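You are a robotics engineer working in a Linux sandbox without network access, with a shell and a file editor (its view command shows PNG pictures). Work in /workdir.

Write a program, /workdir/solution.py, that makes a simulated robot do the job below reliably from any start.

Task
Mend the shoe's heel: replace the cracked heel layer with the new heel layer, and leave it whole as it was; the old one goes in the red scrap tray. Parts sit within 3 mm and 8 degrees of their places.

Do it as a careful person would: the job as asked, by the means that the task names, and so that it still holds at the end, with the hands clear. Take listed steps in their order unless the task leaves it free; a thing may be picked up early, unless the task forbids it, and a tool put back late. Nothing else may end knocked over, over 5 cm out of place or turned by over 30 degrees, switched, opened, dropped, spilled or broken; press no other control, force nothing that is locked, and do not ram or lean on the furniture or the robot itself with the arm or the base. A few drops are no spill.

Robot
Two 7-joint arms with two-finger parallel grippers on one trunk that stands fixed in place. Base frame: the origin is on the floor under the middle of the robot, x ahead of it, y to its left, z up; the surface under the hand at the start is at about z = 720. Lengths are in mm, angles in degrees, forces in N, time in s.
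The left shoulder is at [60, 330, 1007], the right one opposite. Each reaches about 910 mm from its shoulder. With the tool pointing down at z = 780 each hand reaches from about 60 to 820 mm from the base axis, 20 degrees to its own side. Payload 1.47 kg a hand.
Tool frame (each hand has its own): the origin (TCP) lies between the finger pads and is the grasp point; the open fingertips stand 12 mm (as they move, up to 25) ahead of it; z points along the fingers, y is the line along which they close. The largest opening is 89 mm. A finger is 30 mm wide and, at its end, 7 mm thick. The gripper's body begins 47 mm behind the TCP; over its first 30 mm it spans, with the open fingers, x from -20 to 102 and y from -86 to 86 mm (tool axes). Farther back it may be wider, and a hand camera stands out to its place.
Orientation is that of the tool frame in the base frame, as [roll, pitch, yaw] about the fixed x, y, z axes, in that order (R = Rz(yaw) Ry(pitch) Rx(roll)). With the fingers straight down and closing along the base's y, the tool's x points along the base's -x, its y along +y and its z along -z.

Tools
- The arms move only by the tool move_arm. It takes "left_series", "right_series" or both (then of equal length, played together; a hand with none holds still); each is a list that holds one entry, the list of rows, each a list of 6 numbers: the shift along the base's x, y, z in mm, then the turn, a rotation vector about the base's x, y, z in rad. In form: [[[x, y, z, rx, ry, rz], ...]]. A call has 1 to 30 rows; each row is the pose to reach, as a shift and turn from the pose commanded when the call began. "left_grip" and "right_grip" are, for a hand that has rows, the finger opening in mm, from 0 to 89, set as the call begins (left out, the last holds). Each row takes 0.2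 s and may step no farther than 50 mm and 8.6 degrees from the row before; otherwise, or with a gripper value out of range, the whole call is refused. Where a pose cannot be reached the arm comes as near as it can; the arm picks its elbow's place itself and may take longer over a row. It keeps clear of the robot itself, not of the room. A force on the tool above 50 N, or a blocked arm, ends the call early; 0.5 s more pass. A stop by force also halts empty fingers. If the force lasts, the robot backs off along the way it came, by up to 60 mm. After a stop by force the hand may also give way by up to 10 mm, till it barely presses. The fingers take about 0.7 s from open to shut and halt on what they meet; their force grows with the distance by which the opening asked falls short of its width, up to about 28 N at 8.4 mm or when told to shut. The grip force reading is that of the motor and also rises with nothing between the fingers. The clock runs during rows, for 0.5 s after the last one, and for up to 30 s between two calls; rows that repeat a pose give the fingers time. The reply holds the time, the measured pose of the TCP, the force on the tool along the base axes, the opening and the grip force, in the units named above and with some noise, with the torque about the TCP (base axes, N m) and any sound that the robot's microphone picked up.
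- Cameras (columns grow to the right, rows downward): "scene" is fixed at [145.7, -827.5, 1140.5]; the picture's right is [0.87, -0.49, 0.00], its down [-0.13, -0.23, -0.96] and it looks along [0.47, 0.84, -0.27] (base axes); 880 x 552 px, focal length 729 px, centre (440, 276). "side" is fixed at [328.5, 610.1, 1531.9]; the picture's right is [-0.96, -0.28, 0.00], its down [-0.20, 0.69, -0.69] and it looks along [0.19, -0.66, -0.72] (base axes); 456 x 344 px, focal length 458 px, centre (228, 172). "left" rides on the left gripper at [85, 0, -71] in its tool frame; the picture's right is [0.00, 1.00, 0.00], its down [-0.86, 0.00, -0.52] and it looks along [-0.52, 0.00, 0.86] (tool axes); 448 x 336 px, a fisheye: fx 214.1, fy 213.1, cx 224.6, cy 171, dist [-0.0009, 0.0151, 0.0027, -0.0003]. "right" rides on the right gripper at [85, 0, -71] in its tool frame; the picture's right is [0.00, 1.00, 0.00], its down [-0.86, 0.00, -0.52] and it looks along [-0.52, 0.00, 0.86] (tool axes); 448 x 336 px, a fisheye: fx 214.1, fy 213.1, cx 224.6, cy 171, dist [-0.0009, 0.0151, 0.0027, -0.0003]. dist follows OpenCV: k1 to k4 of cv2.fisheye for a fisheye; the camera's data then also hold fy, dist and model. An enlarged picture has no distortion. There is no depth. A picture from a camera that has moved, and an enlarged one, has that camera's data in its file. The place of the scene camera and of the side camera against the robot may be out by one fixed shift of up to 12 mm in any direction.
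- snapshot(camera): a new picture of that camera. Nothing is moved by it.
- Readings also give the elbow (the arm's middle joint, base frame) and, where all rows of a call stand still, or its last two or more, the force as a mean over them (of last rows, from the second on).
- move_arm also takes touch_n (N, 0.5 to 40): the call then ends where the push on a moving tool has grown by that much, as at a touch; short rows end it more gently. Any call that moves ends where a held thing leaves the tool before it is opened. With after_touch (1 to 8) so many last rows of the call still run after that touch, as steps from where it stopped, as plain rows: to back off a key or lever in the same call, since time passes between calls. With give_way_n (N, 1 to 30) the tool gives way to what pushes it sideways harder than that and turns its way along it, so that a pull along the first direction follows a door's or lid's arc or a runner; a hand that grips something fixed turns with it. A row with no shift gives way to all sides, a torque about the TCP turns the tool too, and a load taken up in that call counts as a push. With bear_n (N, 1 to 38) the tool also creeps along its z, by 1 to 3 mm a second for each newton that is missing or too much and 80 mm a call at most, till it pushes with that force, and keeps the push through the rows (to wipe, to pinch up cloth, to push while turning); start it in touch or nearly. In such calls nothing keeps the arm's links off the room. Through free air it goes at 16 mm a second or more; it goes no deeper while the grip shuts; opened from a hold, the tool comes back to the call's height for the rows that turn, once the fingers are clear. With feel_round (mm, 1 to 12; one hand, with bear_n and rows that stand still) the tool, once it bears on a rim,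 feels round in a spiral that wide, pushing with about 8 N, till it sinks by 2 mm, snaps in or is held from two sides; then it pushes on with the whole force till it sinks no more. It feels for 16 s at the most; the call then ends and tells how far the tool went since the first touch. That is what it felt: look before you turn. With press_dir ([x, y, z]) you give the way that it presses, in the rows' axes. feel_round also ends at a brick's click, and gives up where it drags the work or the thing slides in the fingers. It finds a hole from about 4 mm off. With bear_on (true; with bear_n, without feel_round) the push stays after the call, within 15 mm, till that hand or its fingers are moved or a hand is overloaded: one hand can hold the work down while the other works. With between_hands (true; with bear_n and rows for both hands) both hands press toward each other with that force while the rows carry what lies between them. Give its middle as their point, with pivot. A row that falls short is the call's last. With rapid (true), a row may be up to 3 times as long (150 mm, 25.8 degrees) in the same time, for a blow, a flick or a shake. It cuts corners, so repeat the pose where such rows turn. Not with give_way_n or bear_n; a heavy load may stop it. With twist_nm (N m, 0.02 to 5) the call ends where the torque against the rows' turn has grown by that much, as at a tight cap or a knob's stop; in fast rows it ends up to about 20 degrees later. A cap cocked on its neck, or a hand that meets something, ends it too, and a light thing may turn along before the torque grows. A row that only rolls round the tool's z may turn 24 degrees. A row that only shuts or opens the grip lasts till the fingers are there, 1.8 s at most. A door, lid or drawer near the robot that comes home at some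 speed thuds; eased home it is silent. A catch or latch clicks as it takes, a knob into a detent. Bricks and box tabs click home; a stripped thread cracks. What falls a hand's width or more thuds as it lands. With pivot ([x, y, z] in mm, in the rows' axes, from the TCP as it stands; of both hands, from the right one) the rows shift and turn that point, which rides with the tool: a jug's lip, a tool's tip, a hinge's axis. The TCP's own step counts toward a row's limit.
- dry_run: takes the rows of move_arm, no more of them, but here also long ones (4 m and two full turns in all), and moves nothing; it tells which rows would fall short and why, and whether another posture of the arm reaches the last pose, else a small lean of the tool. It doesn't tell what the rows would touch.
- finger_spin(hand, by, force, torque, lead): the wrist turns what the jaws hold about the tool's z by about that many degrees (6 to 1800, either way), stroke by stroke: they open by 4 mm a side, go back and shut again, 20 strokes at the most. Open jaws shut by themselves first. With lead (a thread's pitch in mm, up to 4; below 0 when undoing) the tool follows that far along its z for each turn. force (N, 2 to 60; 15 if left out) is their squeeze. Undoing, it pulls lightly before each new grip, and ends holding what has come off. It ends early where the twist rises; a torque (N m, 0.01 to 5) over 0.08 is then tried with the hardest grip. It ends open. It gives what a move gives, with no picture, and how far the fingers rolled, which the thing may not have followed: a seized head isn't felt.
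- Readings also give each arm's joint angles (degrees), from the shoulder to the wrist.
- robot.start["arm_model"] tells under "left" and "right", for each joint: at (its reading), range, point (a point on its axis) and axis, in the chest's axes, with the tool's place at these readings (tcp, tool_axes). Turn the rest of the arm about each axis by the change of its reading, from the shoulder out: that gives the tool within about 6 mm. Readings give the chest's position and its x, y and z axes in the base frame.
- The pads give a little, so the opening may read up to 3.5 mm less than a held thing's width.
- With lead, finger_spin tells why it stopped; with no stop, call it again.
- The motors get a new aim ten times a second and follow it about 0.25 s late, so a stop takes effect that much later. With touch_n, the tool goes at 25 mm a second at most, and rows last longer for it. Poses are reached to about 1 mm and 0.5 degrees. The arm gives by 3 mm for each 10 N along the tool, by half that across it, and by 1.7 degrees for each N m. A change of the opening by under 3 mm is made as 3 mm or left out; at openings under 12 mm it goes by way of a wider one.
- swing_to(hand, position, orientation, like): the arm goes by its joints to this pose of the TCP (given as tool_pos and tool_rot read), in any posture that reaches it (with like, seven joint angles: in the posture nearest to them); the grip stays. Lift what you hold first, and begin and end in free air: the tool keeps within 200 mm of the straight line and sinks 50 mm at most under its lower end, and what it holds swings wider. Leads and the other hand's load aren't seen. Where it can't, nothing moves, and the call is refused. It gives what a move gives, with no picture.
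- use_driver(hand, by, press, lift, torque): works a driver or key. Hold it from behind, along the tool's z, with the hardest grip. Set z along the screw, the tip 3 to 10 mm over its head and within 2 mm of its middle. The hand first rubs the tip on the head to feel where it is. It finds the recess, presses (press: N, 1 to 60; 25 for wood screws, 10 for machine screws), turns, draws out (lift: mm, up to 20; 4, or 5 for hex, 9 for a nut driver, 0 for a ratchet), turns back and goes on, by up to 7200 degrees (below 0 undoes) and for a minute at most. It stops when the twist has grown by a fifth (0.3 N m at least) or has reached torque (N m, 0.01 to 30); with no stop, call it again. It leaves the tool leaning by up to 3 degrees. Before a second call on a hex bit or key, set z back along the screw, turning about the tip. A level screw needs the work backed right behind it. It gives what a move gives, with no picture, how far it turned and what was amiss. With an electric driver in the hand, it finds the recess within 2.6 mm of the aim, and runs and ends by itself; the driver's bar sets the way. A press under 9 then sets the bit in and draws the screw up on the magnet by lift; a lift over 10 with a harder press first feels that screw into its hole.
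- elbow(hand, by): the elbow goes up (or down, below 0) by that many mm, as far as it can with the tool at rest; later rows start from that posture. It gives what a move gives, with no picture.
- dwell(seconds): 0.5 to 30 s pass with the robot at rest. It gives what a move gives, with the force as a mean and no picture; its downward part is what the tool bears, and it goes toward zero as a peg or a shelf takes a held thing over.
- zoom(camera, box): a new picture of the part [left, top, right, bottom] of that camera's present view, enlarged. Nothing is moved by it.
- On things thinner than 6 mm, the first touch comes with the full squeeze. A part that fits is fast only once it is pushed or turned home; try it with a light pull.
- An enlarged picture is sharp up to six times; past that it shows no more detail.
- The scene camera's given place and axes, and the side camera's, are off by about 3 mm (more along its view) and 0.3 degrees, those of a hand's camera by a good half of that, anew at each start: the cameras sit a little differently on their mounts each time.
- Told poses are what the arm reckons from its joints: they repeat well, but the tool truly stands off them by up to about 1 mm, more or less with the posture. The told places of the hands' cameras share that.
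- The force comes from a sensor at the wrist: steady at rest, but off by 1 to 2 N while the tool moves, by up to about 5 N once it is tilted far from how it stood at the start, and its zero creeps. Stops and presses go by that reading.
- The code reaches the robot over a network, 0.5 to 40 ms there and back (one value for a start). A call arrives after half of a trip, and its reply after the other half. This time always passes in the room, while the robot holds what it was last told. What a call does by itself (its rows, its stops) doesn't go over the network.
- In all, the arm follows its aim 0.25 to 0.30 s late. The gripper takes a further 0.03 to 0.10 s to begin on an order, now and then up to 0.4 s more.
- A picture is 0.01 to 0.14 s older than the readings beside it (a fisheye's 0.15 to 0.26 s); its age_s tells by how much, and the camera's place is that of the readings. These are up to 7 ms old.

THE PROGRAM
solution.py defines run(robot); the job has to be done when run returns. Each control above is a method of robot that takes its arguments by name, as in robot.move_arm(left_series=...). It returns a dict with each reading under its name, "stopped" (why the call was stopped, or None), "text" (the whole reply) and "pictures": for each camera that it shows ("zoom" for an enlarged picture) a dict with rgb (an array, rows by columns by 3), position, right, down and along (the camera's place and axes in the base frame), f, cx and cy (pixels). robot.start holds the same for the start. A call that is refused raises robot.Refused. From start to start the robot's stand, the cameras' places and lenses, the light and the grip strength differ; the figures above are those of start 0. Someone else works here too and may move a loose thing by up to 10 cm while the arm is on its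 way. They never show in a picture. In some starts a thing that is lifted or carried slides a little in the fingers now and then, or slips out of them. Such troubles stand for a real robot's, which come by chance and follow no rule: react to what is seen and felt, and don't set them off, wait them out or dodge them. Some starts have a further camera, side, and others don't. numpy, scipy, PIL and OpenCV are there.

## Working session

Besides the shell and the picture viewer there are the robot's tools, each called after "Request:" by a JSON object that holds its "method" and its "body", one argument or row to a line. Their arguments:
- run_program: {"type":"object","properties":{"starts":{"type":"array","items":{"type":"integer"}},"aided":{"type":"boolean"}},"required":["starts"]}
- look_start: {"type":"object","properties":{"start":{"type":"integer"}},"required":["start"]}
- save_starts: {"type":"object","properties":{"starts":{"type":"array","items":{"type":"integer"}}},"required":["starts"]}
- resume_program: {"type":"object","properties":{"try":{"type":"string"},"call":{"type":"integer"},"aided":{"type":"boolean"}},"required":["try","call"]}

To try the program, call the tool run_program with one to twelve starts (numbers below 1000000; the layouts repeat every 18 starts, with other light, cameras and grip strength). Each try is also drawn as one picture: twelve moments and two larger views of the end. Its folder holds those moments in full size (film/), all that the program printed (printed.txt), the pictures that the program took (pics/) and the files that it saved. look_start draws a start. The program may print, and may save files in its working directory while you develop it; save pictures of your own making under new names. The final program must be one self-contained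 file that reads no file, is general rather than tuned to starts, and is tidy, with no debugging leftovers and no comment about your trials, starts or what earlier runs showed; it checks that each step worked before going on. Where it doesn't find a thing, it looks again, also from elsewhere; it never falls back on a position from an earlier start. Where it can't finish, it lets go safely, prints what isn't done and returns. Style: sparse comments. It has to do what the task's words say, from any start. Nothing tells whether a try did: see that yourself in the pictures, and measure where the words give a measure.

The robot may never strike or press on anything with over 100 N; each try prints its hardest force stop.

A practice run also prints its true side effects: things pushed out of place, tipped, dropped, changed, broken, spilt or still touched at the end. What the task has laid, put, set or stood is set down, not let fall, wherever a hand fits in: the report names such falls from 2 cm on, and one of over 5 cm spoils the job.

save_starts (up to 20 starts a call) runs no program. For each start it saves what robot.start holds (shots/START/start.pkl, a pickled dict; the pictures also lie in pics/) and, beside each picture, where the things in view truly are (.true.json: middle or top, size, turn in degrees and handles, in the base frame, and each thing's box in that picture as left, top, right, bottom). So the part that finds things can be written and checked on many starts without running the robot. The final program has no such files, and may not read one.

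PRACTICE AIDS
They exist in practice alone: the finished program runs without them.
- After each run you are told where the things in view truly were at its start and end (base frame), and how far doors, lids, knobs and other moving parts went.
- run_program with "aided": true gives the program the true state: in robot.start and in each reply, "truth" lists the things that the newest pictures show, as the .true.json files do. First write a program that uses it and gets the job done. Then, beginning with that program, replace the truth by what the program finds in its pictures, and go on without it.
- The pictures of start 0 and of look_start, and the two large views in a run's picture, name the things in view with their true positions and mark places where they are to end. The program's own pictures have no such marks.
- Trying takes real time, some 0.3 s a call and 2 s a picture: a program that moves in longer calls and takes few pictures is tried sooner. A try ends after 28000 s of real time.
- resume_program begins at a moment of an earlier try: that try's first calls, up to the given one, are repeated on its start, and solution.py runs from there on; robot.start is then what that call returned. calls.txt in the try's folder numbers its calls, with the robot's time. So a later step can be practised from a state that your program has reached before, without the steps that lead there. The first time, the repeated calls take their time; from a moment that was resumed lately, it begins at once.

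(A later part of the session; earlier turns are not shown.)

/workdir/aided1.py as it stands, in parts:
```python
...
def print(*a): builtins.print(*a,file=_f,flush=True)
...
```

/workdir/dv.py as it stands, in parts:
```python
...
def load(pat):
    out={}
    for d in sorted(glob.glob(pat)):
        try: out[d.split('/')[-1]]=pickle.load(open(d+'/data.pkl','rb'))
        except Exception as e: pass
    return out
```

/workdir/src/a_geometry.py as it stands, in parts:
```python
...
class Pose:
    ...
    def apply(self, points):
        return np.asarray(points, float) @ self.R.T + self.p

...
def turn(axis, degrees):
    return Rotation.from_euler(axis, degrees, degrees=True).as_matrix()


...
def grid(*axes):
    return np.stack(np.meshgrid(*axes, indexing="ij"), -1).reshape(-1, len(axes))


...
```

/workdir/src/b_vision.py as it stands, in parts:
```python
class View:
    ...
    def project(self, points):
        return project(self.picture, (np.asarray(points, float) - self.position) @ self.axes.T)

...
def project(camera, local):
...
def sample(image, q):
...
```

```bash
cd /workdir && cat base.py && cat aided1.py && cat vt.py && cat dv.py && cat mont.py && ls runs runs/011_start0/pics
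```

```text
import numpy as np, cv2
np.set_printoptions(suppress=True, precision=2, linewidth=200)
from scipy.spatial.transform import Rotation as Rot

def rot_of(rpy): return Rot.from_euler('xyz', rpy, degrees=True)
def down(yaw, tilt=0.0):
    return Rot.from_euler('z', yaw, degrees=True) * Rot.from_euler('y', 180 + tilt, degrees=True)

class Arm:
    def __init__(s, robot, side):
        s.r, s.side = robot, side
        s.last = robot.start
        s.p = np.array(s.last[side + '_tool_pos'], float)
        s.R = rot_of(s.last[side + '_tool_rot'])
        s.yaw = 0.
    def turn(s, yaw, p=None, grip=None):
        p0, y0 = s.p.copy(), s.yaw
        p = p0 if p is None else np.array(p, float)
        n = int(np.ceil(abs(yaw - y0) / 140 + 1e-6))
        for i in range(n):
            s.go(p0 + (p - p0) * (i + 1) / n, down(y0 + (yaw - y0) * (i + 1) / n), grip=grip)
        s.yaw = yaw
    def get(s, k): return np.array(s.last[s.side + '_' + k], float)
    def go(s, p=None, R=None, grip=None, step=40., hold=0, quiet=False, **kw):
        p = s.p if p is None else np.array(p, float)
        R = s.R if R is None else R
        d = p - s.p; rv = (R * s.R.inv()).as_rotvec()
        n = int(max(1, np.ceil(np.linalg.norm(d) / step), np.ceil(np.degrees(np.linalg.norm(rv)) / 8)))
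        rows = [list(map(float, np.r_[d, rv] * (i + 1) / n)) for i in range(n)]
        rows += [rows[-1]] * hold
        a = {s.side + '_series': [rows]}
        if grip is not None: a[s.side + '_grip'] = float(grip)
        s.last = s.r.move_arm(**a, **kw)
        s.p, s.R = p, R
        if s.last['stopped']:
            s.p = s.get('tool_pos')
        if not quiet: print('go', np.round(p, 1), '->', s.get('tool_pos'), s.get('tool_rot'), 'F', s.get('ft_force'), 'T', s.get('wrist_torque'), 'w', s.get('grip_width'), s.get('grip_force'), s.last['stopped'], [l for l in s.last['text'].split('\n') if 'sound' in l.lower() or 'heard' in l.lower()])
        return s.last

def proj(c, P):
    P = np.atleast_2d(np.asarray(P, float)) - c['position']
    x, y, z = P @ c['right'], P @ c['down'], P @ c['along']
    if c.get('model') == 'fisheye':
        r = np.hypot(x, y) + 1e-12; t = np.arctan2(r, z); k = c['dist']
        td = t * (1 + k[0]*t**2 + k[1]*t**4 + k[2]*t**6 + k[3]*t**8)
        return np.c_[c['cx'] + c['f'] * td * x / r, c['cy'] + c['fy'] * td * y / r]
    return np.c_[c['cx'] + c['f'] * x / z, c['cy'] + c.get('fy', c['f']) * y / z]

def zoom_at(robot, name, c, P, half):
    u, v = proj(c, P)[0]
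    h = half * c['f'] / np.linalg.norm(np.array(P) - c['position'])
    H, W = c['rgb'].shape[:2]
    box = [u - h * W / H, v - h, u + h * W / H, v + h]
    box = [int(round(float(np.clip(b, 0, m)))) for b, m in zip(box, (W, H, W, H))]
    return robot.zoom(camera=name, box=box)

def tr(robot, name='left'):
    r = robot.snapshot(camera=name)
    for t in r.get('truth', []):
        if 'heel' in t['name'] and 'centre' in t or 'shoe' in t['name']: print('     T', t['name'], t['centre'], t['yaw'], t['tilt'], t['foot_top_z'])
    return r['pictures'][name]
import numpy as np, cv2
np.set_printoptions(suppress=True, precision=2, linewidth=200)
from scipy.spatial.transform import Rotation as Rot

def rot_of(rpy): return Rot.from_euler('xyz', rpy, degrees=True)
def down(yaw, tilt=0.0):
    return Rot.from_euler('z', yaw, degrees=True) * Rot.from_euler('y', 180 + tilt, degrees=True)

class Arm:
    def __init__(s, robot, side):
        s.r, s.side = robot, side
        s.last = robot.start
        s.p = np.array(s.last[side + '_tool_pos'], float)
        s.R = rot_of(s.last[side + '_tool_rot'])
        s.yaw = 0.
    def turn(s, yaw, p=None, grip=None):
        p0, y0 = s.p.copy(), s.yaw
        p = p0 if p is None else np.array(p, float)
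        n = int(np.ceil(abs(yaw - y0) / 140 + 1e-6))
        for i in range(n):
            s.go(p0 + (p - p0) * (i + 1) / n, down(y0 + (yaw - y0) * (i + 1) / n), grip=grip)
        s.yaw = yaw
    def get(s, k): return np.array(s.last[s.side + '_' + k], float)
    def go(s, p=None, R=None, grip=None, step=40., hold=0, quiet=False, **kw):
        p = s.p if p is None else np.array(p, float)
        R = s.R if R is None else R
        d = p - s.p; rv = (R * s.R.inv()).as_rotvec()
        n = int(max(1, np.ceil(np.linalg.norm(d) / step), np.ceil(np.degrees(np.linalg.norm(rv)) / 8)))
        rows = [list(map(float, np.r_[d, rv] * (i + 1) / n)) for i in range(n)]
        rows += [rows[-1]] * hold
        a = {s.side + '_series': [rows]}
        if grip is not None: a[s.side + '_grip'] = float(grip)
        s.last = s.r.move_arm(**a, **kw)
        s.p, s.R = p, R
        if s.last['stopped']:
            s.p = s.get('tool_pos')
        if not quiet: print('go', np.round(p, 1), '->', s.get('tool_pos'), s.get('tool_rot'), 'F', s.get('ft_force'), 'T', s.get('wrist_torque'), 'w', s.get('grip_width'), s.get('grip_force'), s.last['stopped'], [l for l in s.last['text'].split('\n') if 'sound' in l.lower() or 'heard' in l.lower()])
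        return s.last

def proj(c, P):
    P = np.atleast_2d(np.asarray(P, float)) - c['position']
    x, y, z = P @ c['right'], P @ c['down'], P @ c['along']
    if c.get('model') == 'fisheye':
        r = np.hypot(x, y) + 1e-12; t = np.arctan2(r, z); k = c['dist']
        td = t * (1 + k[0]*t**2 + k[1]*t**4 + k[2]*t**6 + k[3]*t**8)
        return np.c_[c['cx'] + c['f'] * td * x / r, c['cy'] + c['fy'] * td * y / r]
    return np.c_[c['cx'] + c['f'] * x / z, c['cy'] + c.get('fy', c['f']) * y / z]

def zoom_at(robot, name, c, P, half):
    u, v = proj(c, P)[0]
    h = half * c['f'] / np.linalg.norm(np.array(P) - c['position'])
    H, W = c['rgb'].shape[:2]
    box = [u - h * W / H, v - h, u + h * W / H, v + h]
    box = [int(round(float(np.clip(b, 0, m)))) for b, m in zip(box, (W, H, W, H))]
    return robot.zoom(camera=name, box=box)

def tr(robot, name='left'):
    r = robot.snapshot(camera=name)
    for t in r.get('truth', []):
        if 'heel' in t['name'] and 'centre' in t or 'shoe' in t['name']: print('     T', t['name'], t['centre'], t['yaw'], t['tilt'], t['foot_top_z'])
    return r['pictures'][name]
import pickle,builtins
_f=open('log.txt','w')
def print(*a): builtins.print(*a,file=_f,flush=True)
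def run(robot):
    L = Arm(robot,'left'); R = Arm(robot,'right')
    T={}; data=[]
    def upd(r):
        for t in r.get('truth',[]): T[t['name']]=t
    upd(robot.start)
    N={'cap':'black rubber heel cap','old':'cracked heel layer','new':'new heel layer','shoe':'brown shoe on its stand','tray':'red scrap tray'}
    def pos(n): return np.array(T[N[n]]['centre'])
    def yaw(n): return T[N[n]]['yaw']
    def snd(A): return [l for l in A.last['text'].split('\n') if 'heard' in l]+([A.last['stopped'][:70]] if A.last['stopped'] else [])
    def show(tag,A,n):
        upd(robot.snapshot(camera=A.side)) if tag is None else None
    def shot(tag,A,n,P=None):
        r=robot.snapshot(camera=A.side); upd(r); c=r['pictures'][A.side]
        z=zoom_at(robot,A.side,c,pos(n) if P is None else P,52)
        data.append(dict(tag=tag,side=A.side,cam=c,zoom=z['pictures']['zoom'],truth=dict(T),pos=A.get('tool_pos'),rot=A.get('tool_rot'),w=A.get('grip_width')))
        print(tag,'t',A.last['time'],'tcp',A.get('tool_pos'),'w',A.get('grip_width'),A.get('grip_force'),n,pos(n),yaw(n),T[N[n]]['tilt'],'shoe',pos('shoe'),yaw('shoe'),snd(A))
    def go(A,*a,**k):
        A.go(*a,quiet=True,**k)
        if snd(A) and 'touch_n' not in k: print('   !',A.last['time'],snd(A),A.get('grip_width'))
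    def gp(n,dz):
        a=np.radians(yaw(n)); return pos(n)+[4*np.cos(a),4*np.sin(a),dz]
    print(robot.snapshot(camera='left')['text'])
    try:
        h=pos('cap')
        go(L,(L.p+h+[0,30,130])/2,down(135)); go(L,h+[0,20,80],down(270),grip=68)
        shot('hover_cap',L,'cap')
        go(L,gp('cap',19.5),down(360+yaw('cap')))
        shot('open_cap',L,'cap')
        go(L,grip=45,hold=3)
        shot('shut_cap',L,'cap')
        p=L.p.copy()
        for i in range(1,20):
            go(L,p+[0,0,2*i]); d=L.get('tool_pos')-p
            print('   pull',2*i,d,L.get('ft_force'))
            if 'heard: pop' in snd(L) or d[2]>6: break
        go(L,p+[0,0,40]); shot('held_cap_high',L,'cap')
        spot=h*[1,1,0]+[-110,110,0]
        go(L,spot+[0,0,920]); go(L,spot+[0,0,775]); shot('held_cap_low',L,'cap')
        go(L,spot+[0,0,745],step=2,touch_n=3); zc=L.get('tool_pos')[2]; go(L,grip=68,hold=3)
        go(L,spot+[0,0,820]); shot('board_cap',L,'cap')
        go(L,spot+[0,60,930])
        go(R,(R.p+h+[0,30,130])/2,down(-45)); go(R,pos('old')+[0,20,80],down(-90),grip=68); shot('hover_old',R,'old')
        go(R,gp('old',19.5),down(yaw('old'))); shot('open_old',R,'old')
        go(R,grip=45,hold=3); go(R,R.p+[0,0,20],step=4); go(R,R.p+[0,0,25]); shot('held_old',R,'old')
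        t=pos('tray'); go(R,[t[0],t[1],R.p[2]]); shot('held_old_tray',R,'old'); t=pos('tray')
        go(R,[t[0],t[1],775]); go(R,[t[0],t[1],745],step=2,touch_n=3); go(R,grip=66,hold=3); go(R,[t[0],t[1],850]); shot('tray_old',R,'old')
        go(R,[t[0]-60,t[1]-40,1000])
        go(L,h+[0,20,75]); shot('hover_bare',L,'shoe',h-[0,0,14])
        go(L,pos('new')+[0,20,190]); go(L,pos('new')+[0,20,80],down(360+yaw('new'))); shot('hover_new',L,'new')
        go(L,gp('new',60),down(360+yaw('new')))
        go(L,gp('new',19.5),down(360+yaw('new'))); shot('open_new',L,'new')
        go(L,grip=45,hold=3); go(L,L.p+[0,0,25]); shot('held_new_low',L,'new')
        go(L,[L.p[0],L.p[1],905]); go(L,[p[0],p[1],895],down(270)); shot('held_new_high',L,'new')
        go(L,L.p+np.r_[(h-pos('new'))[:2],-4]); go(L,L.p-[0,0,30],step=2,touch_n=4); shot('on_new',L,'new')
        go(L,grip=68,hold=3); go(L,h+[0,20,80]); shot('hover_new_on',L,'new')
        go(L,pos('cap')+[0,20,200]); go(L,pos('cap')+[0,20,80],down(360+yaw('cap'))); shot('hover_cap_board',L,'cap')
        go(L,gp('cap',60),down(360+yaw('cap')))
        go(L,gp('cap',20)); shot('open_cap_board',L,'cap')
        go(L,grip=45,hold=3); go(L,L.p+[0,0,25]); shot('held_cap_low2',L,'cap')
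        go(L,[L.p[0],L.p[1],905]); go(L,[p[0],p[1],898],down(270)); shot('held_cap_high2',L,'cap')
        go(L,L.p+np.r_[(h-pos('cap'))[:2],-4]); go(L,L.p-[0,0,30],step=2,touch_n=4); shot('on_cap',L,'cap')
        go(L,grip=68,hold=3); go(L,h+[0,0,50]); go(L,grip=0,hold=3)
        go(L,h+[0,0,15],step=2,touch_n=2); z0=L.get('tool_pos'); p=L.p.copy(); print('top',z0)
        for f in (8,12,16,20,25,30,35):
            go(L,hold=3,bear_n=f); print('   press',f,L.get('tool_pos')-z0,L.get('ft_force'),snd(L))
        L.p=L.get('tool_pos'); go(L,L.p+[0,0,90],grip=68); shot('final',L,'cap')
    finally:
        pickle.dump(data,open('data.pkl','wb'))
import numpy as np,glob
np.set_printoptions(suppress=True,precision=2,linewidth=200)
for f in ('src/a_geometry.py','src/b_vision.py'): exec(open(f).read())
from dv import *
def mkview(e,off=np.zeros(3),key='zoom'):
    return View(e[key],Pose(e['pos'],turn('xyz',e['rot'])),float(e['w']),off)
TN={'cap':'black rubber heel cap','old':'cracked heel layer','new':'new heel layer'}
def truth(e,k):
    t=e['truth'][TN[k]]; return Pose(np.array(t['centre'])+[0,0,THICKNESS[k]/2+(0.3 if k!='cap' else 0)],turn('z',t['yaw']))
def draw(v,pts,S=2,gain=1.3):
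    im=cv2.resize(np.clip(v.rgb[...,::-1]*gain,0,255).astype(np.uint8),None,fx=S,fy=S,interpolation=cv2.INTER_CUBIC)
    for q,s in zip(v.project(pts)*S-0.5,v.shows(pts)): cv2.circle(im,(int(q[0]*8),int(q[1]*8)),8,(0,0,255) if s else (255,0,0),-1,shift=3)
    return im
import pickle,glob,numpy as np,cv2
from mont import mont
def load(pat):
    out={}
    for d in sorted(glob.glob(pat)):
        try: out[d.split('/')[-1]]=pickle.load(open(d+'/data.pkl','rb'))
        except Exception as e: pass
    return out
import sys,cv2,numpy as np,os
def mont(files,out,cols=3,W=448):
    ims=[]
    for f in files:
        im=cv2.imread(f) if isinstance(f,str) else f
        h=int(im.shape[0]*W/im.shape[1]); im=cv2.resize(im,(W,h),interpolation=cv2.INTER_AREA if W<im.shape[1] else cv2.INTER_CUBIC)
        if isinstance(f,str): cv2.putText(im,f.replace('runs/','').replace('/pics','')[:-4],(3,14),0,0.45,(0,255,255),1)
        ims.append(im)
    rows=[]
    for i in range(0,len(ims),cols):
        r=ims[i:i+cols]; H=max(x.shape[0] for x in r)
        r=[cv2.copyMakeBorder(x,0,H-x.shape[0],0,0,0) for x in r]
        while len(r)<cols: r.append(np.zeros_like(r[0]))
        rows.append(np.hstack(r))
    cv2.imwrite(out,np.vstack(rows))
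if __name__=='__main__':
    mont(sys.argv[4:],sys.argv[1],int(sys.argv[2]),int(sys.argv[3]))
runs:
002_start0
003_start0
004_start0
005_start0
006_start0
007_start0
008_start1
008_start2
008_start3
008_start4
008_start5
008_start6
009_start1
010_start2
010_start3
010_start4
010_start5
010_start6
010_start7
010_start8
010_start9
011_start0

runs/011_start0/pics:
000_left.json
000_left.png
000_right.json
000_right.png
000_scene.json
000_scene.png
000_side.json
000_side.png
007_right.json
007_right.png
010_right.json
010_right.png
011_zoom.json
011_zoom.png
013_zoom.json
013_zoom.png
016_zoom.json
016_zoom.png
```

```bash
cd /workdir && python3 mont.py m.png 3 560 runs/011_start0/pics/000_scene.png runs/011_start0/pics/007_right.png runs/011_start0/pics/010_right.png runs/011_start0/pics/011_zoom.png runs/011_start0/pics/013_zoom.png runs/011_start0/pics/016_zoom.png; cat solution.py | tail -30; cat runs/011_start0/pics/011_zoom.json
```

```text
    u, v = proj(c, P)[0]
    h = half * c['f'] / np.linalg.norm(np.array(P) - c['position'])
    H, W = c['rgb'].shape[:2]
    box = [u - h * W / H, v - h, u + h * W / H, v + h]
    box = [int(round(float(np.clip(b, 0, m)))) for b, m in zip(box, (W, H, W, H))]
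    return robot.zoom(camera=name, box=box)

def tr(robot, name='left'):
    r = robot.snapshot(camera=name)
    for t in r.get('truth', []):
        if 'heel' in t['name'] and 'centre' in t or 'shoe' in t['name']: print('     T', t['name'], t['centre'], t['yaw'], t['tilt'], t['foot_top_z'])
    return r['pictures'][name]
def run(robot):
    L = Arm(robot,'left'); R = Arm(robot,'right')
    print(robot.dry_run(left_series=[[[100,-500,-350,0,0,0],[200,-700,-350,0,0,0]]]))
    print(robot.dry_run(left_series=[[[100,0,-200,0,0,2.0],[100,0,-200,0,0,4.5]]])['text'])
    print(robot.dry_run(left_series=[[[100,0,-200,0,0,-1.0]]])['text'])
    L.go([400,300,1000],quiet=True)
    R.go([420,-100,930],quiet=True)
    R.go([400,-100,800],down(0,-25),quiet=True,hold=2)
    robot.snapshot(camera='right')
    R.go([410,30,790],down(0,-25),quiet=True,hold=2)
    robot.snapshot(camera='right')
    robot.zoom(camera='right',box=[110,20,350,260])
    R.go([410,-60,900],down(0),quiet=True,hold=2,grip=68)
    robot.zoom(camera='scene',box=[160,60,560,420])
    R.go([410,-60,900],down(-90),quiet=True,hold=2,grip=68)
    robot.zoom(camera='scene',box=[160,60,560,420])
    r=L.go([400,300,1000],down(-60)); print([l for l in r['text'].split('\n') if not l.startswith(('right','chest'))])
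    r=L.go([400,300,1020]); print([l for l in r['text'].split('\n') if not l.startswith(('right','chest'))])
{"position": [303.5, 31.1, 817.4], "right": [-0.0002, 1.0, 0.0001], "down": [0.5599, -0.0, 0.8285], "along": [0.8285, 0.0002, -0.5599], "f": 289.6, "cx": 210.8, "cy": 293.9, "age_s": 0.168}
```

View /workdir/m.png

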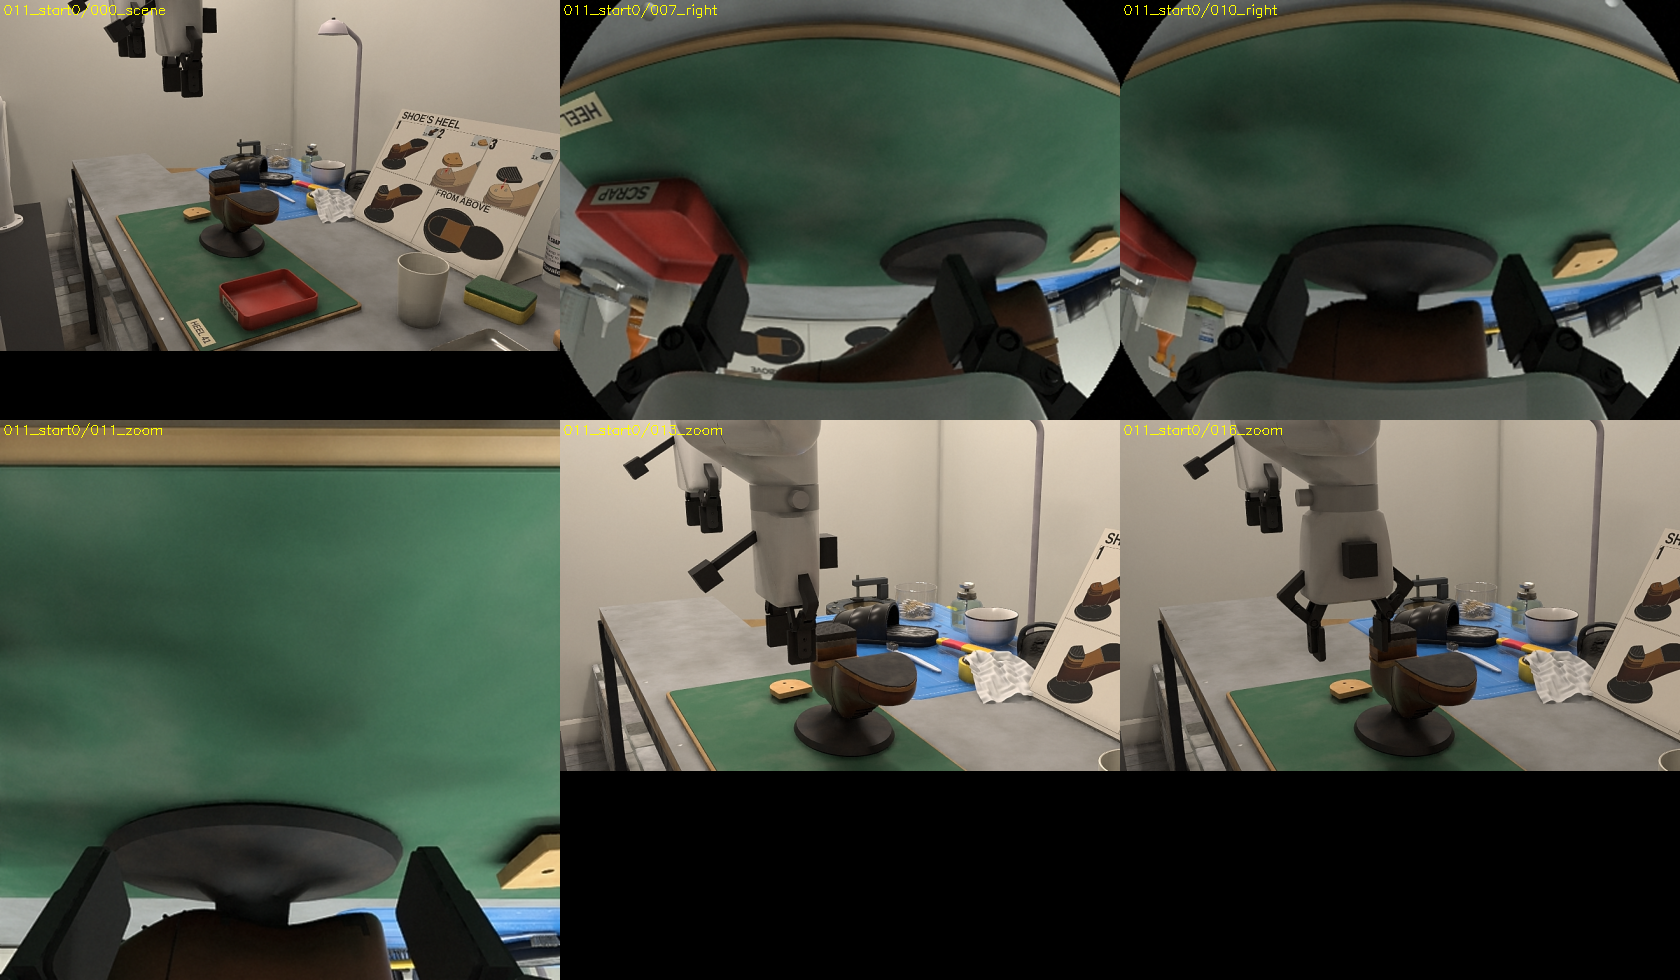

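```bash
cd /workdir && python3 mont.py m.png 4 448 shots/0/pics/000_left.png shots/0/pics/000_right.png shots/1/pics/000_left.png shots/1/pics/000_right.png shots/2/pics/000_left.png shots/2/pics/000_right.png shots/5/pics/000_left.png shots/5/pics/000_right.png; cat shots/0/pics/000_left.true.json | head -c 2500; python3 -c "
import pickle,numpy as np
for i in range(18):
    s=pickle.load(open(f'shots/{i}/start.pkl','rb'))
    print(i,s['left_tool_pos'],s['right_tool_pos'],s['chest position'] if 'chest position' in s else '',list(s['pictures']))
print(list(s))
"
```

```text
{"time_s": 0.0, "things": [{"name": "new heel layer", "centre": [490.0, 201.0, 741.0], "size": [56.0, 58.0, 9.0], "yaw": -82.0, "tilt": 0, "foot_top_z": [737.0, 746.0], "box": [230, 138, 255, 163]}, {"name": "black rubber heel cap", "centre": [510.0, 68.0, 864.0], "size": [56.0, 58.0, 10.0], "yaw": -90.0, "tilt": 0, "foot_top_z": [859.0, 869.0], "box": [160, 173, 192, 201]}, {"name": "cracked heel layer", "centre": [510.0, 68.0, 854.0], "size": [56.0, 58.0, 9.0], "yaw": -90.0, "tilt": 0, "foot_top_z": [850.0, 859.0], "box": [163, 171, 192, 185]}, {"name": "heel scrap", "top": [460.0, -240.0, 734.0], "size": [104.0, 124.0], "yaw": -90.0}, {"name": "brown shoe on its stand", "centre": [510.0, -20.0, 797.0], "size": [267.0, 132.0, 134.0], "yaw": -90.0, "tilt": 0, "foot_top_z": [730.0, 864.0], "box": [85, 131, 206, 205]}, {"name": "red scrap tray", "centre": [460.0, -240.0, 744.0], "size": [110.0, 130.0, 28.0], "yaw": -90.0, "tilt": 0, "foot_top_z": [730.0, 758.0], "box": [52, 117, 101, 168]}, {"name": "green work board", "centre": [460.0, 0.0, 728.0], "size": [620.0, 280.0, 17.0], "yaw": -90.0, "tilt": 0, "foot_top_z": [720.0, 737.0], "box": [45, 79, 297, 184]}]}0 [358.8, 158.1, 1123.1] [376.7, -107.2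, 1070.6] [-0.2, -0.0, 1006.9] ['scene', 'right', 'left', 'side']
1 [402.7, 227.9, 1077.3] [366.1, -139.9, 1132.1] [0.0, -0.1, 1007.1] ['scene', 'right', 'left', 'side']
2 [347.6, 180.2, 1136.2] [427.9, -176.8, 1063.5] [-0.0, 0.0, 1007.0] ['scene', 'right', 'left', 'side']
3 [356.2, 163.7, 1114.6] [366.2, -138.5, 1117.8] [-0.1, -0.1, 1007.1] ['scene', 'right', 'left', 'side']
4 [396.9, 237.6, 1108.7] [368.9, -129.9, 1090.6] [0.0, -0.0, 1007.0] ['scene', 'right', 'left', 'side']
5 [365.9, 139.1, 1077.3] [373.8, -116.6, 1130.5] [0.2, -0.0, 1007.1] ['scene', 'right', 'left', 'side']
6 [361.7, 149.9, 1105.9] [374.8, -114.3, 1142.6] [0.1, -0.1, 1007.0] ['scene', 'right', 'left', 'side']
7 [387.6, 252.6, 1074.8] [383.0, -82.6, 1111.8] [-0.1, 0.1, 1006.9] ['scene', 'right', 'left', 'side']
8 [419.3, 197.2, 1073.1] [361.1, -152.0, 1152.6] [-0.0, -0.2, 1006.9] ['scene', 'right', 'left', 'side']
9 [412.6, 209.5, 1083.5] [448.2, -199.3, 1074.5] [0.1, -0.1, 1006.9] ['scene', 'right', 'left', 'side']
10 [340.5, 193.7, 1139.8] [378.2, -102.3, 1061.3] [-0.1, 0.1, 1007.0] ['scene', 'right', 'left', 'side']
11 [410.0, 214.9, 1081.7] [425.0, -182.8, 1046.0] [0.0, -0.1, 1006.7] ['scene', 'right', 'left', 'side']
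12 [346.9, 182.2, 1126.8] [376.9, -107.8, 1127.8] [-0.1, -0.1, 1006.7] ['scene', 'right', 'left', 'side']
13 [436.1, 154.2, 1069.0] [422.1, -189.7, 1068.2] [-0.0, 0.0, 1007.1] ['scene', 'right', 'left', 'side']
14 [362.5, 147.5, 1131.2] [353.2, -168.7, 1138.4] [-0.0, -0.1, 1007.0] ['scene', 'right', 'left', 'side']
15 [368.1, 131.8, 1128.1] [377.7, -102.8, 1116.4] [-0.2, -0.1, 1006.9] ['scene', 'right', 'left', 'side']
16 [405.9, 221.1, 1092.4] [370.9, -126.3, 1136.7] [-0.2, 0.0, 1007.0] ['scene', 'right', 'left', 'side']
17 [354.1, 167.0, 1104.9] [376.4, -109.5, 1097.8] [0.1, -0.0, 1007.1] ['scene', 'right', 'left', 'side']
['stopped', 'text', 'time', 'left_tool_pos', 'left_tool_rot', 'left_ft_force', 'left_wrist_torque', 'left_grip_width', 'left_grip_force', 'left_joint angles', 'left_elbow', 'right_tool_pos', 'right_tool_rot', 'right_ft_force', 'right_wrist_torque', 'right_grip_width', 'right_grip_force', 'right_joint angles', 'right_elbow', 'chest position', 'chest axes', 'pictures', 'arm_model']
```

View /workdir/m.png

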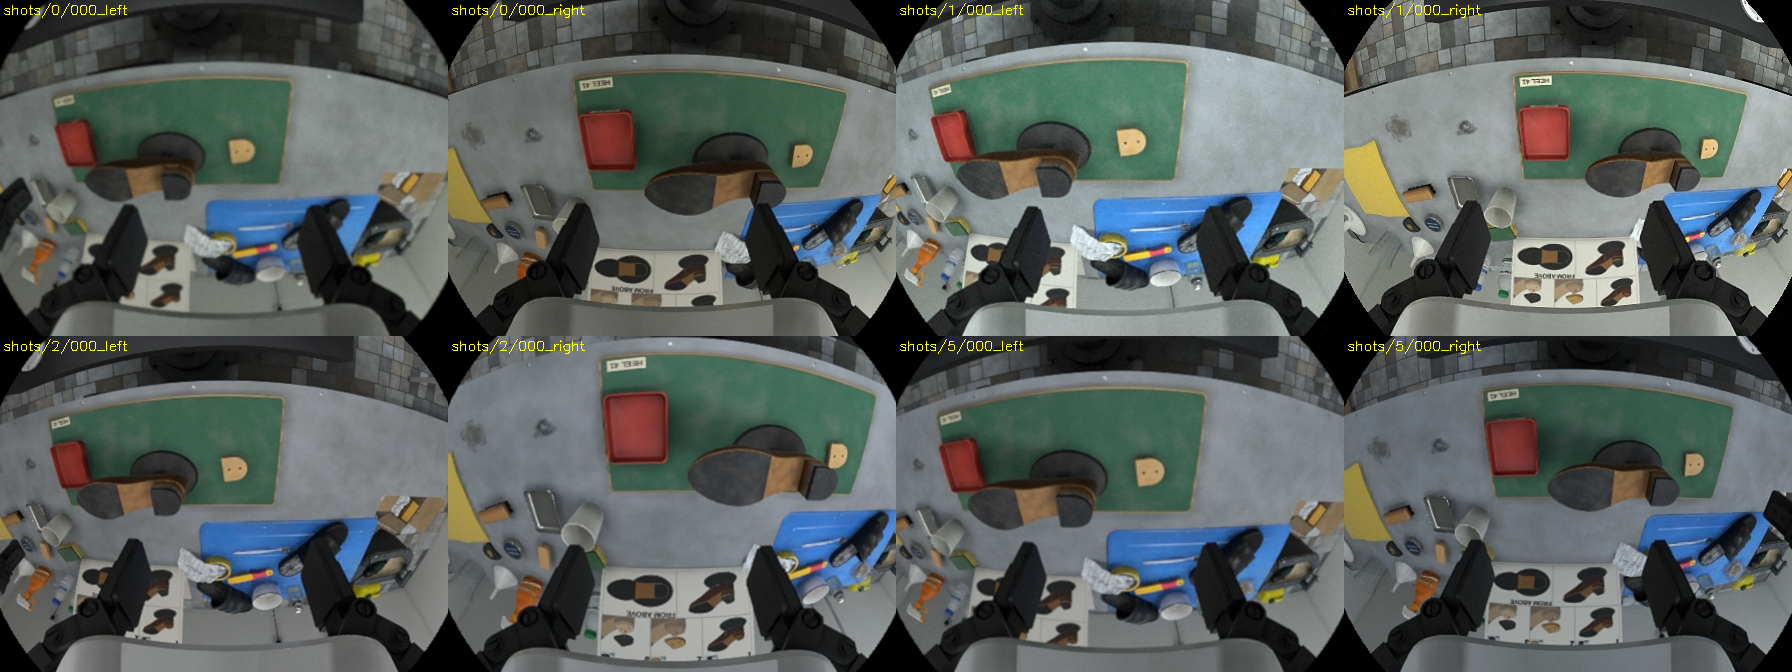

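```bash
cd /workdir && cut -c1-420 runs/011_start0/printed.txt | tail -8; echo; grep -n -B2 -A1 '!' runs/010_start7/log.txt | head -20 | cut -c1-170; grep -n -B2 -A1 'left the tool' runs/010_start8/log.txt | cut -c1-170
cat > t3.py <<'E'
from vt import *
import json
def pic(p):
    c=json.load(open(p+'.json')); c['rgb']=cv2.imread(p+'.png')[...,::-1]; return c
def P(c,pts): return project(c,(np.asarray(pts,float)-c['position'])@np.array([c['right'],c['down'],c['along']]).T)
def box(im,c,pose,lo,hi,S,col):
    cs=grid(*zip(lo,hi))
    for i in range(8):
        for j in range(i):
            if (cs[i]!=cs[j]).sum()==1:
                q=P(c,pose.apply(np.linspace(cs[i],cs[j],10)))*S
                cv2.polylines(im,[q.astype(np.int32)],False,col,1)
ims=[]
for n,yaw in (('013_zoom',0),('016_zoom',-90)):
    c=pic('runs/011_start0/pics/'+n); S=1.0
    S=900/c['rgb'].shape[1]
    im=cv2.resize(c['rgb'][...,::-1],None,fx=S,fy=S,interpolation=cv2.INTER_CUBIC); im=np.clip(im*1.4,0,255).astype(np.uint8)
    T=Pose([410,-60,900],turn('z',yaw)@turn('y',180))
    for lo,hi in (([-15,34,-8],[15,43,19.6]),([-15,34,-28],[15,50,-8]),([-12,34,-45],[12,66,-28]),([-12,30,-85],[12,82,-45]),([-30,0,-160],[30,56,-50]),([-58,0,-130],[-30,20,-90]),([70,0,-92],[102,14,-60])):
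        box(im,c,T,lo,hi,S,(0,255,255)); box(im,c,T,[lo[0],-hi[1],lo[2]],[hi[0],-lo[1],hi[2]],S,(0,255,0))
    ims.append(im[:560,100:620])
H=Pose([510,68,850],turn('z',-90))
for p,S,crop in (('runs/011_start0/pics/007_right',2.5,(280,840,560,1080)),):
    c=pic(p); im=cv2.resize(c['rgb'][...,::-1],None,fx=S,fy=S,interpolation=cv2.INTER_CUBIC); im=np.clip(im*1.8,0,255).astype(np.uint8)
    for lo,hi in (([-36,-38,-90],[70,38,-18]),([70,-46,-70],[140,46,-12]),([140,-48,-45],[222,48,-5])): box(im,c,H,lo,hi,S,(0,255,255))
    a=np.linspace(0,6.3,60)
    for r,z in ((66,-120),(66,-112),(18,-102),(18,-90)):
        cv2.polylines(im,[(P(c,H.apply(np.c_[20+r*np.cos(a),r*np.sin(a),z+0*a]))*S).astype(np.int32)],False,(255,0,255),1)
    ims.append(im[crop[0]:crop[1],400:1100])
cv2.imwrite('m.png',np.hstack(ims))
E
python3 t3.py
```

```text
{'stopped': None, 'text': 'left hand would fall short: row 1, 2 (row 1: the arm would meet the other arm; short by 398.0 mm and 0.0 degrees; no clear posture reaches the last pose from here)', 'left hand would fall short': 'row 1, 2 (row 1: the arm would meet the other arm; short by 398.0 mm and 0.0 degrees; no clear posture reaches the last pose from here)', 'truth': [{'name': 'new heel layer', 'centre': [490.0, 201
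every row is in reach
every row is in reach
go [ 400.  300. 1000.] -> [400.5 300.  999. ] [180.   -0.1 119.9] F [0.  0.  0.1] T [0.   0.01 0.01] w 88.8 0.0 None []
['time: 14.2', 'left_tool_pos: [400.5, 300.0, 999.0]', 'left_tool_rot: [180.0, -0.1, 119.9]', 'left_ft_force: [0.0, 0.0, 0.1]', 'left_wrist_torque: [0.0, 0.01, 0.01]', 'left_grip_width: 88.8', 'left_grip_force: 0.0', 'left_joint angles: [107.5, -88.1, -50.3, 129.2, -60.9, 118.4, -175.3]', 'left_elbow: [185.9, 596.0, 1050.0]', "left joints allow a turn about the tool's z of: [10.0, -360.0]"]
go [ 400.  300. 1020.] -> [ 399.9  299.7 1019.8] [180.    0.  119.9] F [ 0.3 -0.3 -0.2] T [0.05 0.05 0.  ] w 88.8 0.0 None []
['time: 15.0', 'left_tool_pos: [399.9, 299.7, 1019.8]', 'left_tool_rot: [180.0, 0.0, 119.9]', 'left_ft_force: [0.3, -0.3, -0.2]', 'left_wrist_torque: [0.05, 0.05, 0.0]', 'left_grip_width: 88.8', 'left_grip_force: 0.0', 'left_joint angles: [108.2, -85.4, -48.4, 126.3, -58.6, 119.1, -175.6]', 'left_elbow: [188.0, 593.1, 1065.0]', "left joints allow a turn about the tool's z of: [10.0, -360.0]"]

6-   pull 4 [ 0.2  0.  -0.3] [ 3.7 -1.7 -9.7]
7-   pull 6 [-0.1  0.1 -0.2] [  4.2  -2.2 -12.6]
8:   ! 13.9 ['heard: pop'] 58.0
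9-   pull 8 [-0.6  0.   7.6] [ 0.8 -0.4 -0.1]
10-held_cap_high t 14.6 tcp [510.1 114.2 923.6] w 55.2 1.5 cap [510. 118. 866.] -90.0 0 shoe [510.  31. 797.] -90.0 []
11:   ! 15.3 ['stopped in row 1 (left hand): the held thing left the tool; the comman'] 44.8
12:   ! 16.7 ['stopped in row 5 (left hand): the force on the tool passed its limit a'] 50.0
13-held_cap_low t 16.7 tcp [474.  154.1 888.9] w 50.0 0.4 cap [509. 118. 866.] -92.0 4 shoe [510.  31. 797.] -90.0 ['stopped in row 5 (left hand): the force on the tool p
20-open_new t 49.7 tcp [440.5 197.4 760.4] w 68.5 0.0 new [440. 201. 741.] -82.0 0 shoe [460. -19. 797.] -90.0 []
21-held_new_low t 52.3 tcp [440.3 197.1 785.4] w 58.0 27.7 new [440. 201. 766.] -82.0 0 shoe [460. -19. 797.] -90.0 []
22:   ! 54.8 ['heard: thud', 'stopped in row 4 (left hand): the held thing left the tool; the comman'] 45.2
23:held_new_high t 54.8 tcp [455.1  95.8 897.6] w 45.2 0.0 new [448. 151. 734.] -85.0 0 shoe [460. -19. 797.] -90.0 ['heard: thud', 'stopped in row 4 (left hand): the hel
24-on_new t 59.6 tcp [467.7  13.1 865.2] w 45.5 0.2 new [448. 151. 734.] -85.0 0 shoe [460. -19. 797.] -90.0 []
```

View /workdir/m.png

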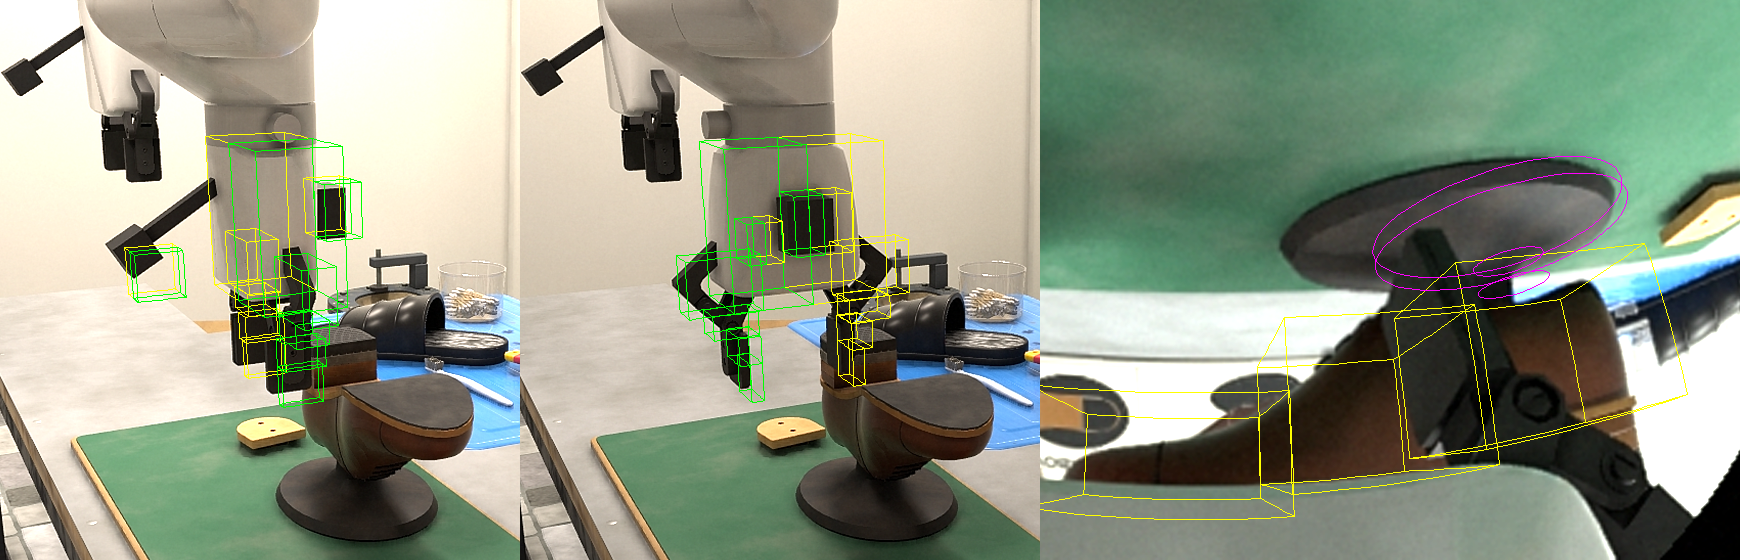

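```bash
cd /workdir && cat > t3.py <<'E'
from vt import *
import json,pickle
def pic(p):
    c=json.load(open(p+'.json')); c['rgb']=cv2.imread(p+'.png')[...,::-1]; return c
def P(c,pts): return project(c,(np.asarray(pts,float)-c['position'])@np.array([c['right'],c['down'],c['along']]).T)
H=Pose([510,68,850],turn('z',-90))
ims=[]
for p,z in (('runs/011_start0/pics/007_right',-120),('runs/011_start0/pics/010_right',-120),('shots/0/pics/000_side',-113),('shots/0/pics/000_right',-8)):
    c=pic(p); xs=np.arange(-80,260,0.5); ys=np.arange(-100,100,0.5)
    im=sample(c['rgb'].astype(np.float32),P(c,H.apply(grid(xs,ys,[z])))).reshape(len(xs),len(ys),3)
    im=np.clip(im[...,::-1]*1.6,0,255).astype(np.uint8).copy()
    for x in range(-80,260,20): cv2.line(im,(0,(x+80)*2),(400,(x+80)*2),(0,255,255) if x==0 else (90,90,90),1); cv2.putText(im,str(x),(0,(x+80)*2),0,0.4,(0,255,255))
    for y in range(-100,100,20): cv2.line(im,((y+100)*2,0),((y+100)*2,680),(0,255,255) if y==0 else (90,90,90),1)
    ims.append(im)
cv2.imwrite('m.png',np.hstack(ims))
E
python3 t3.py
```

```text
(no output)
```

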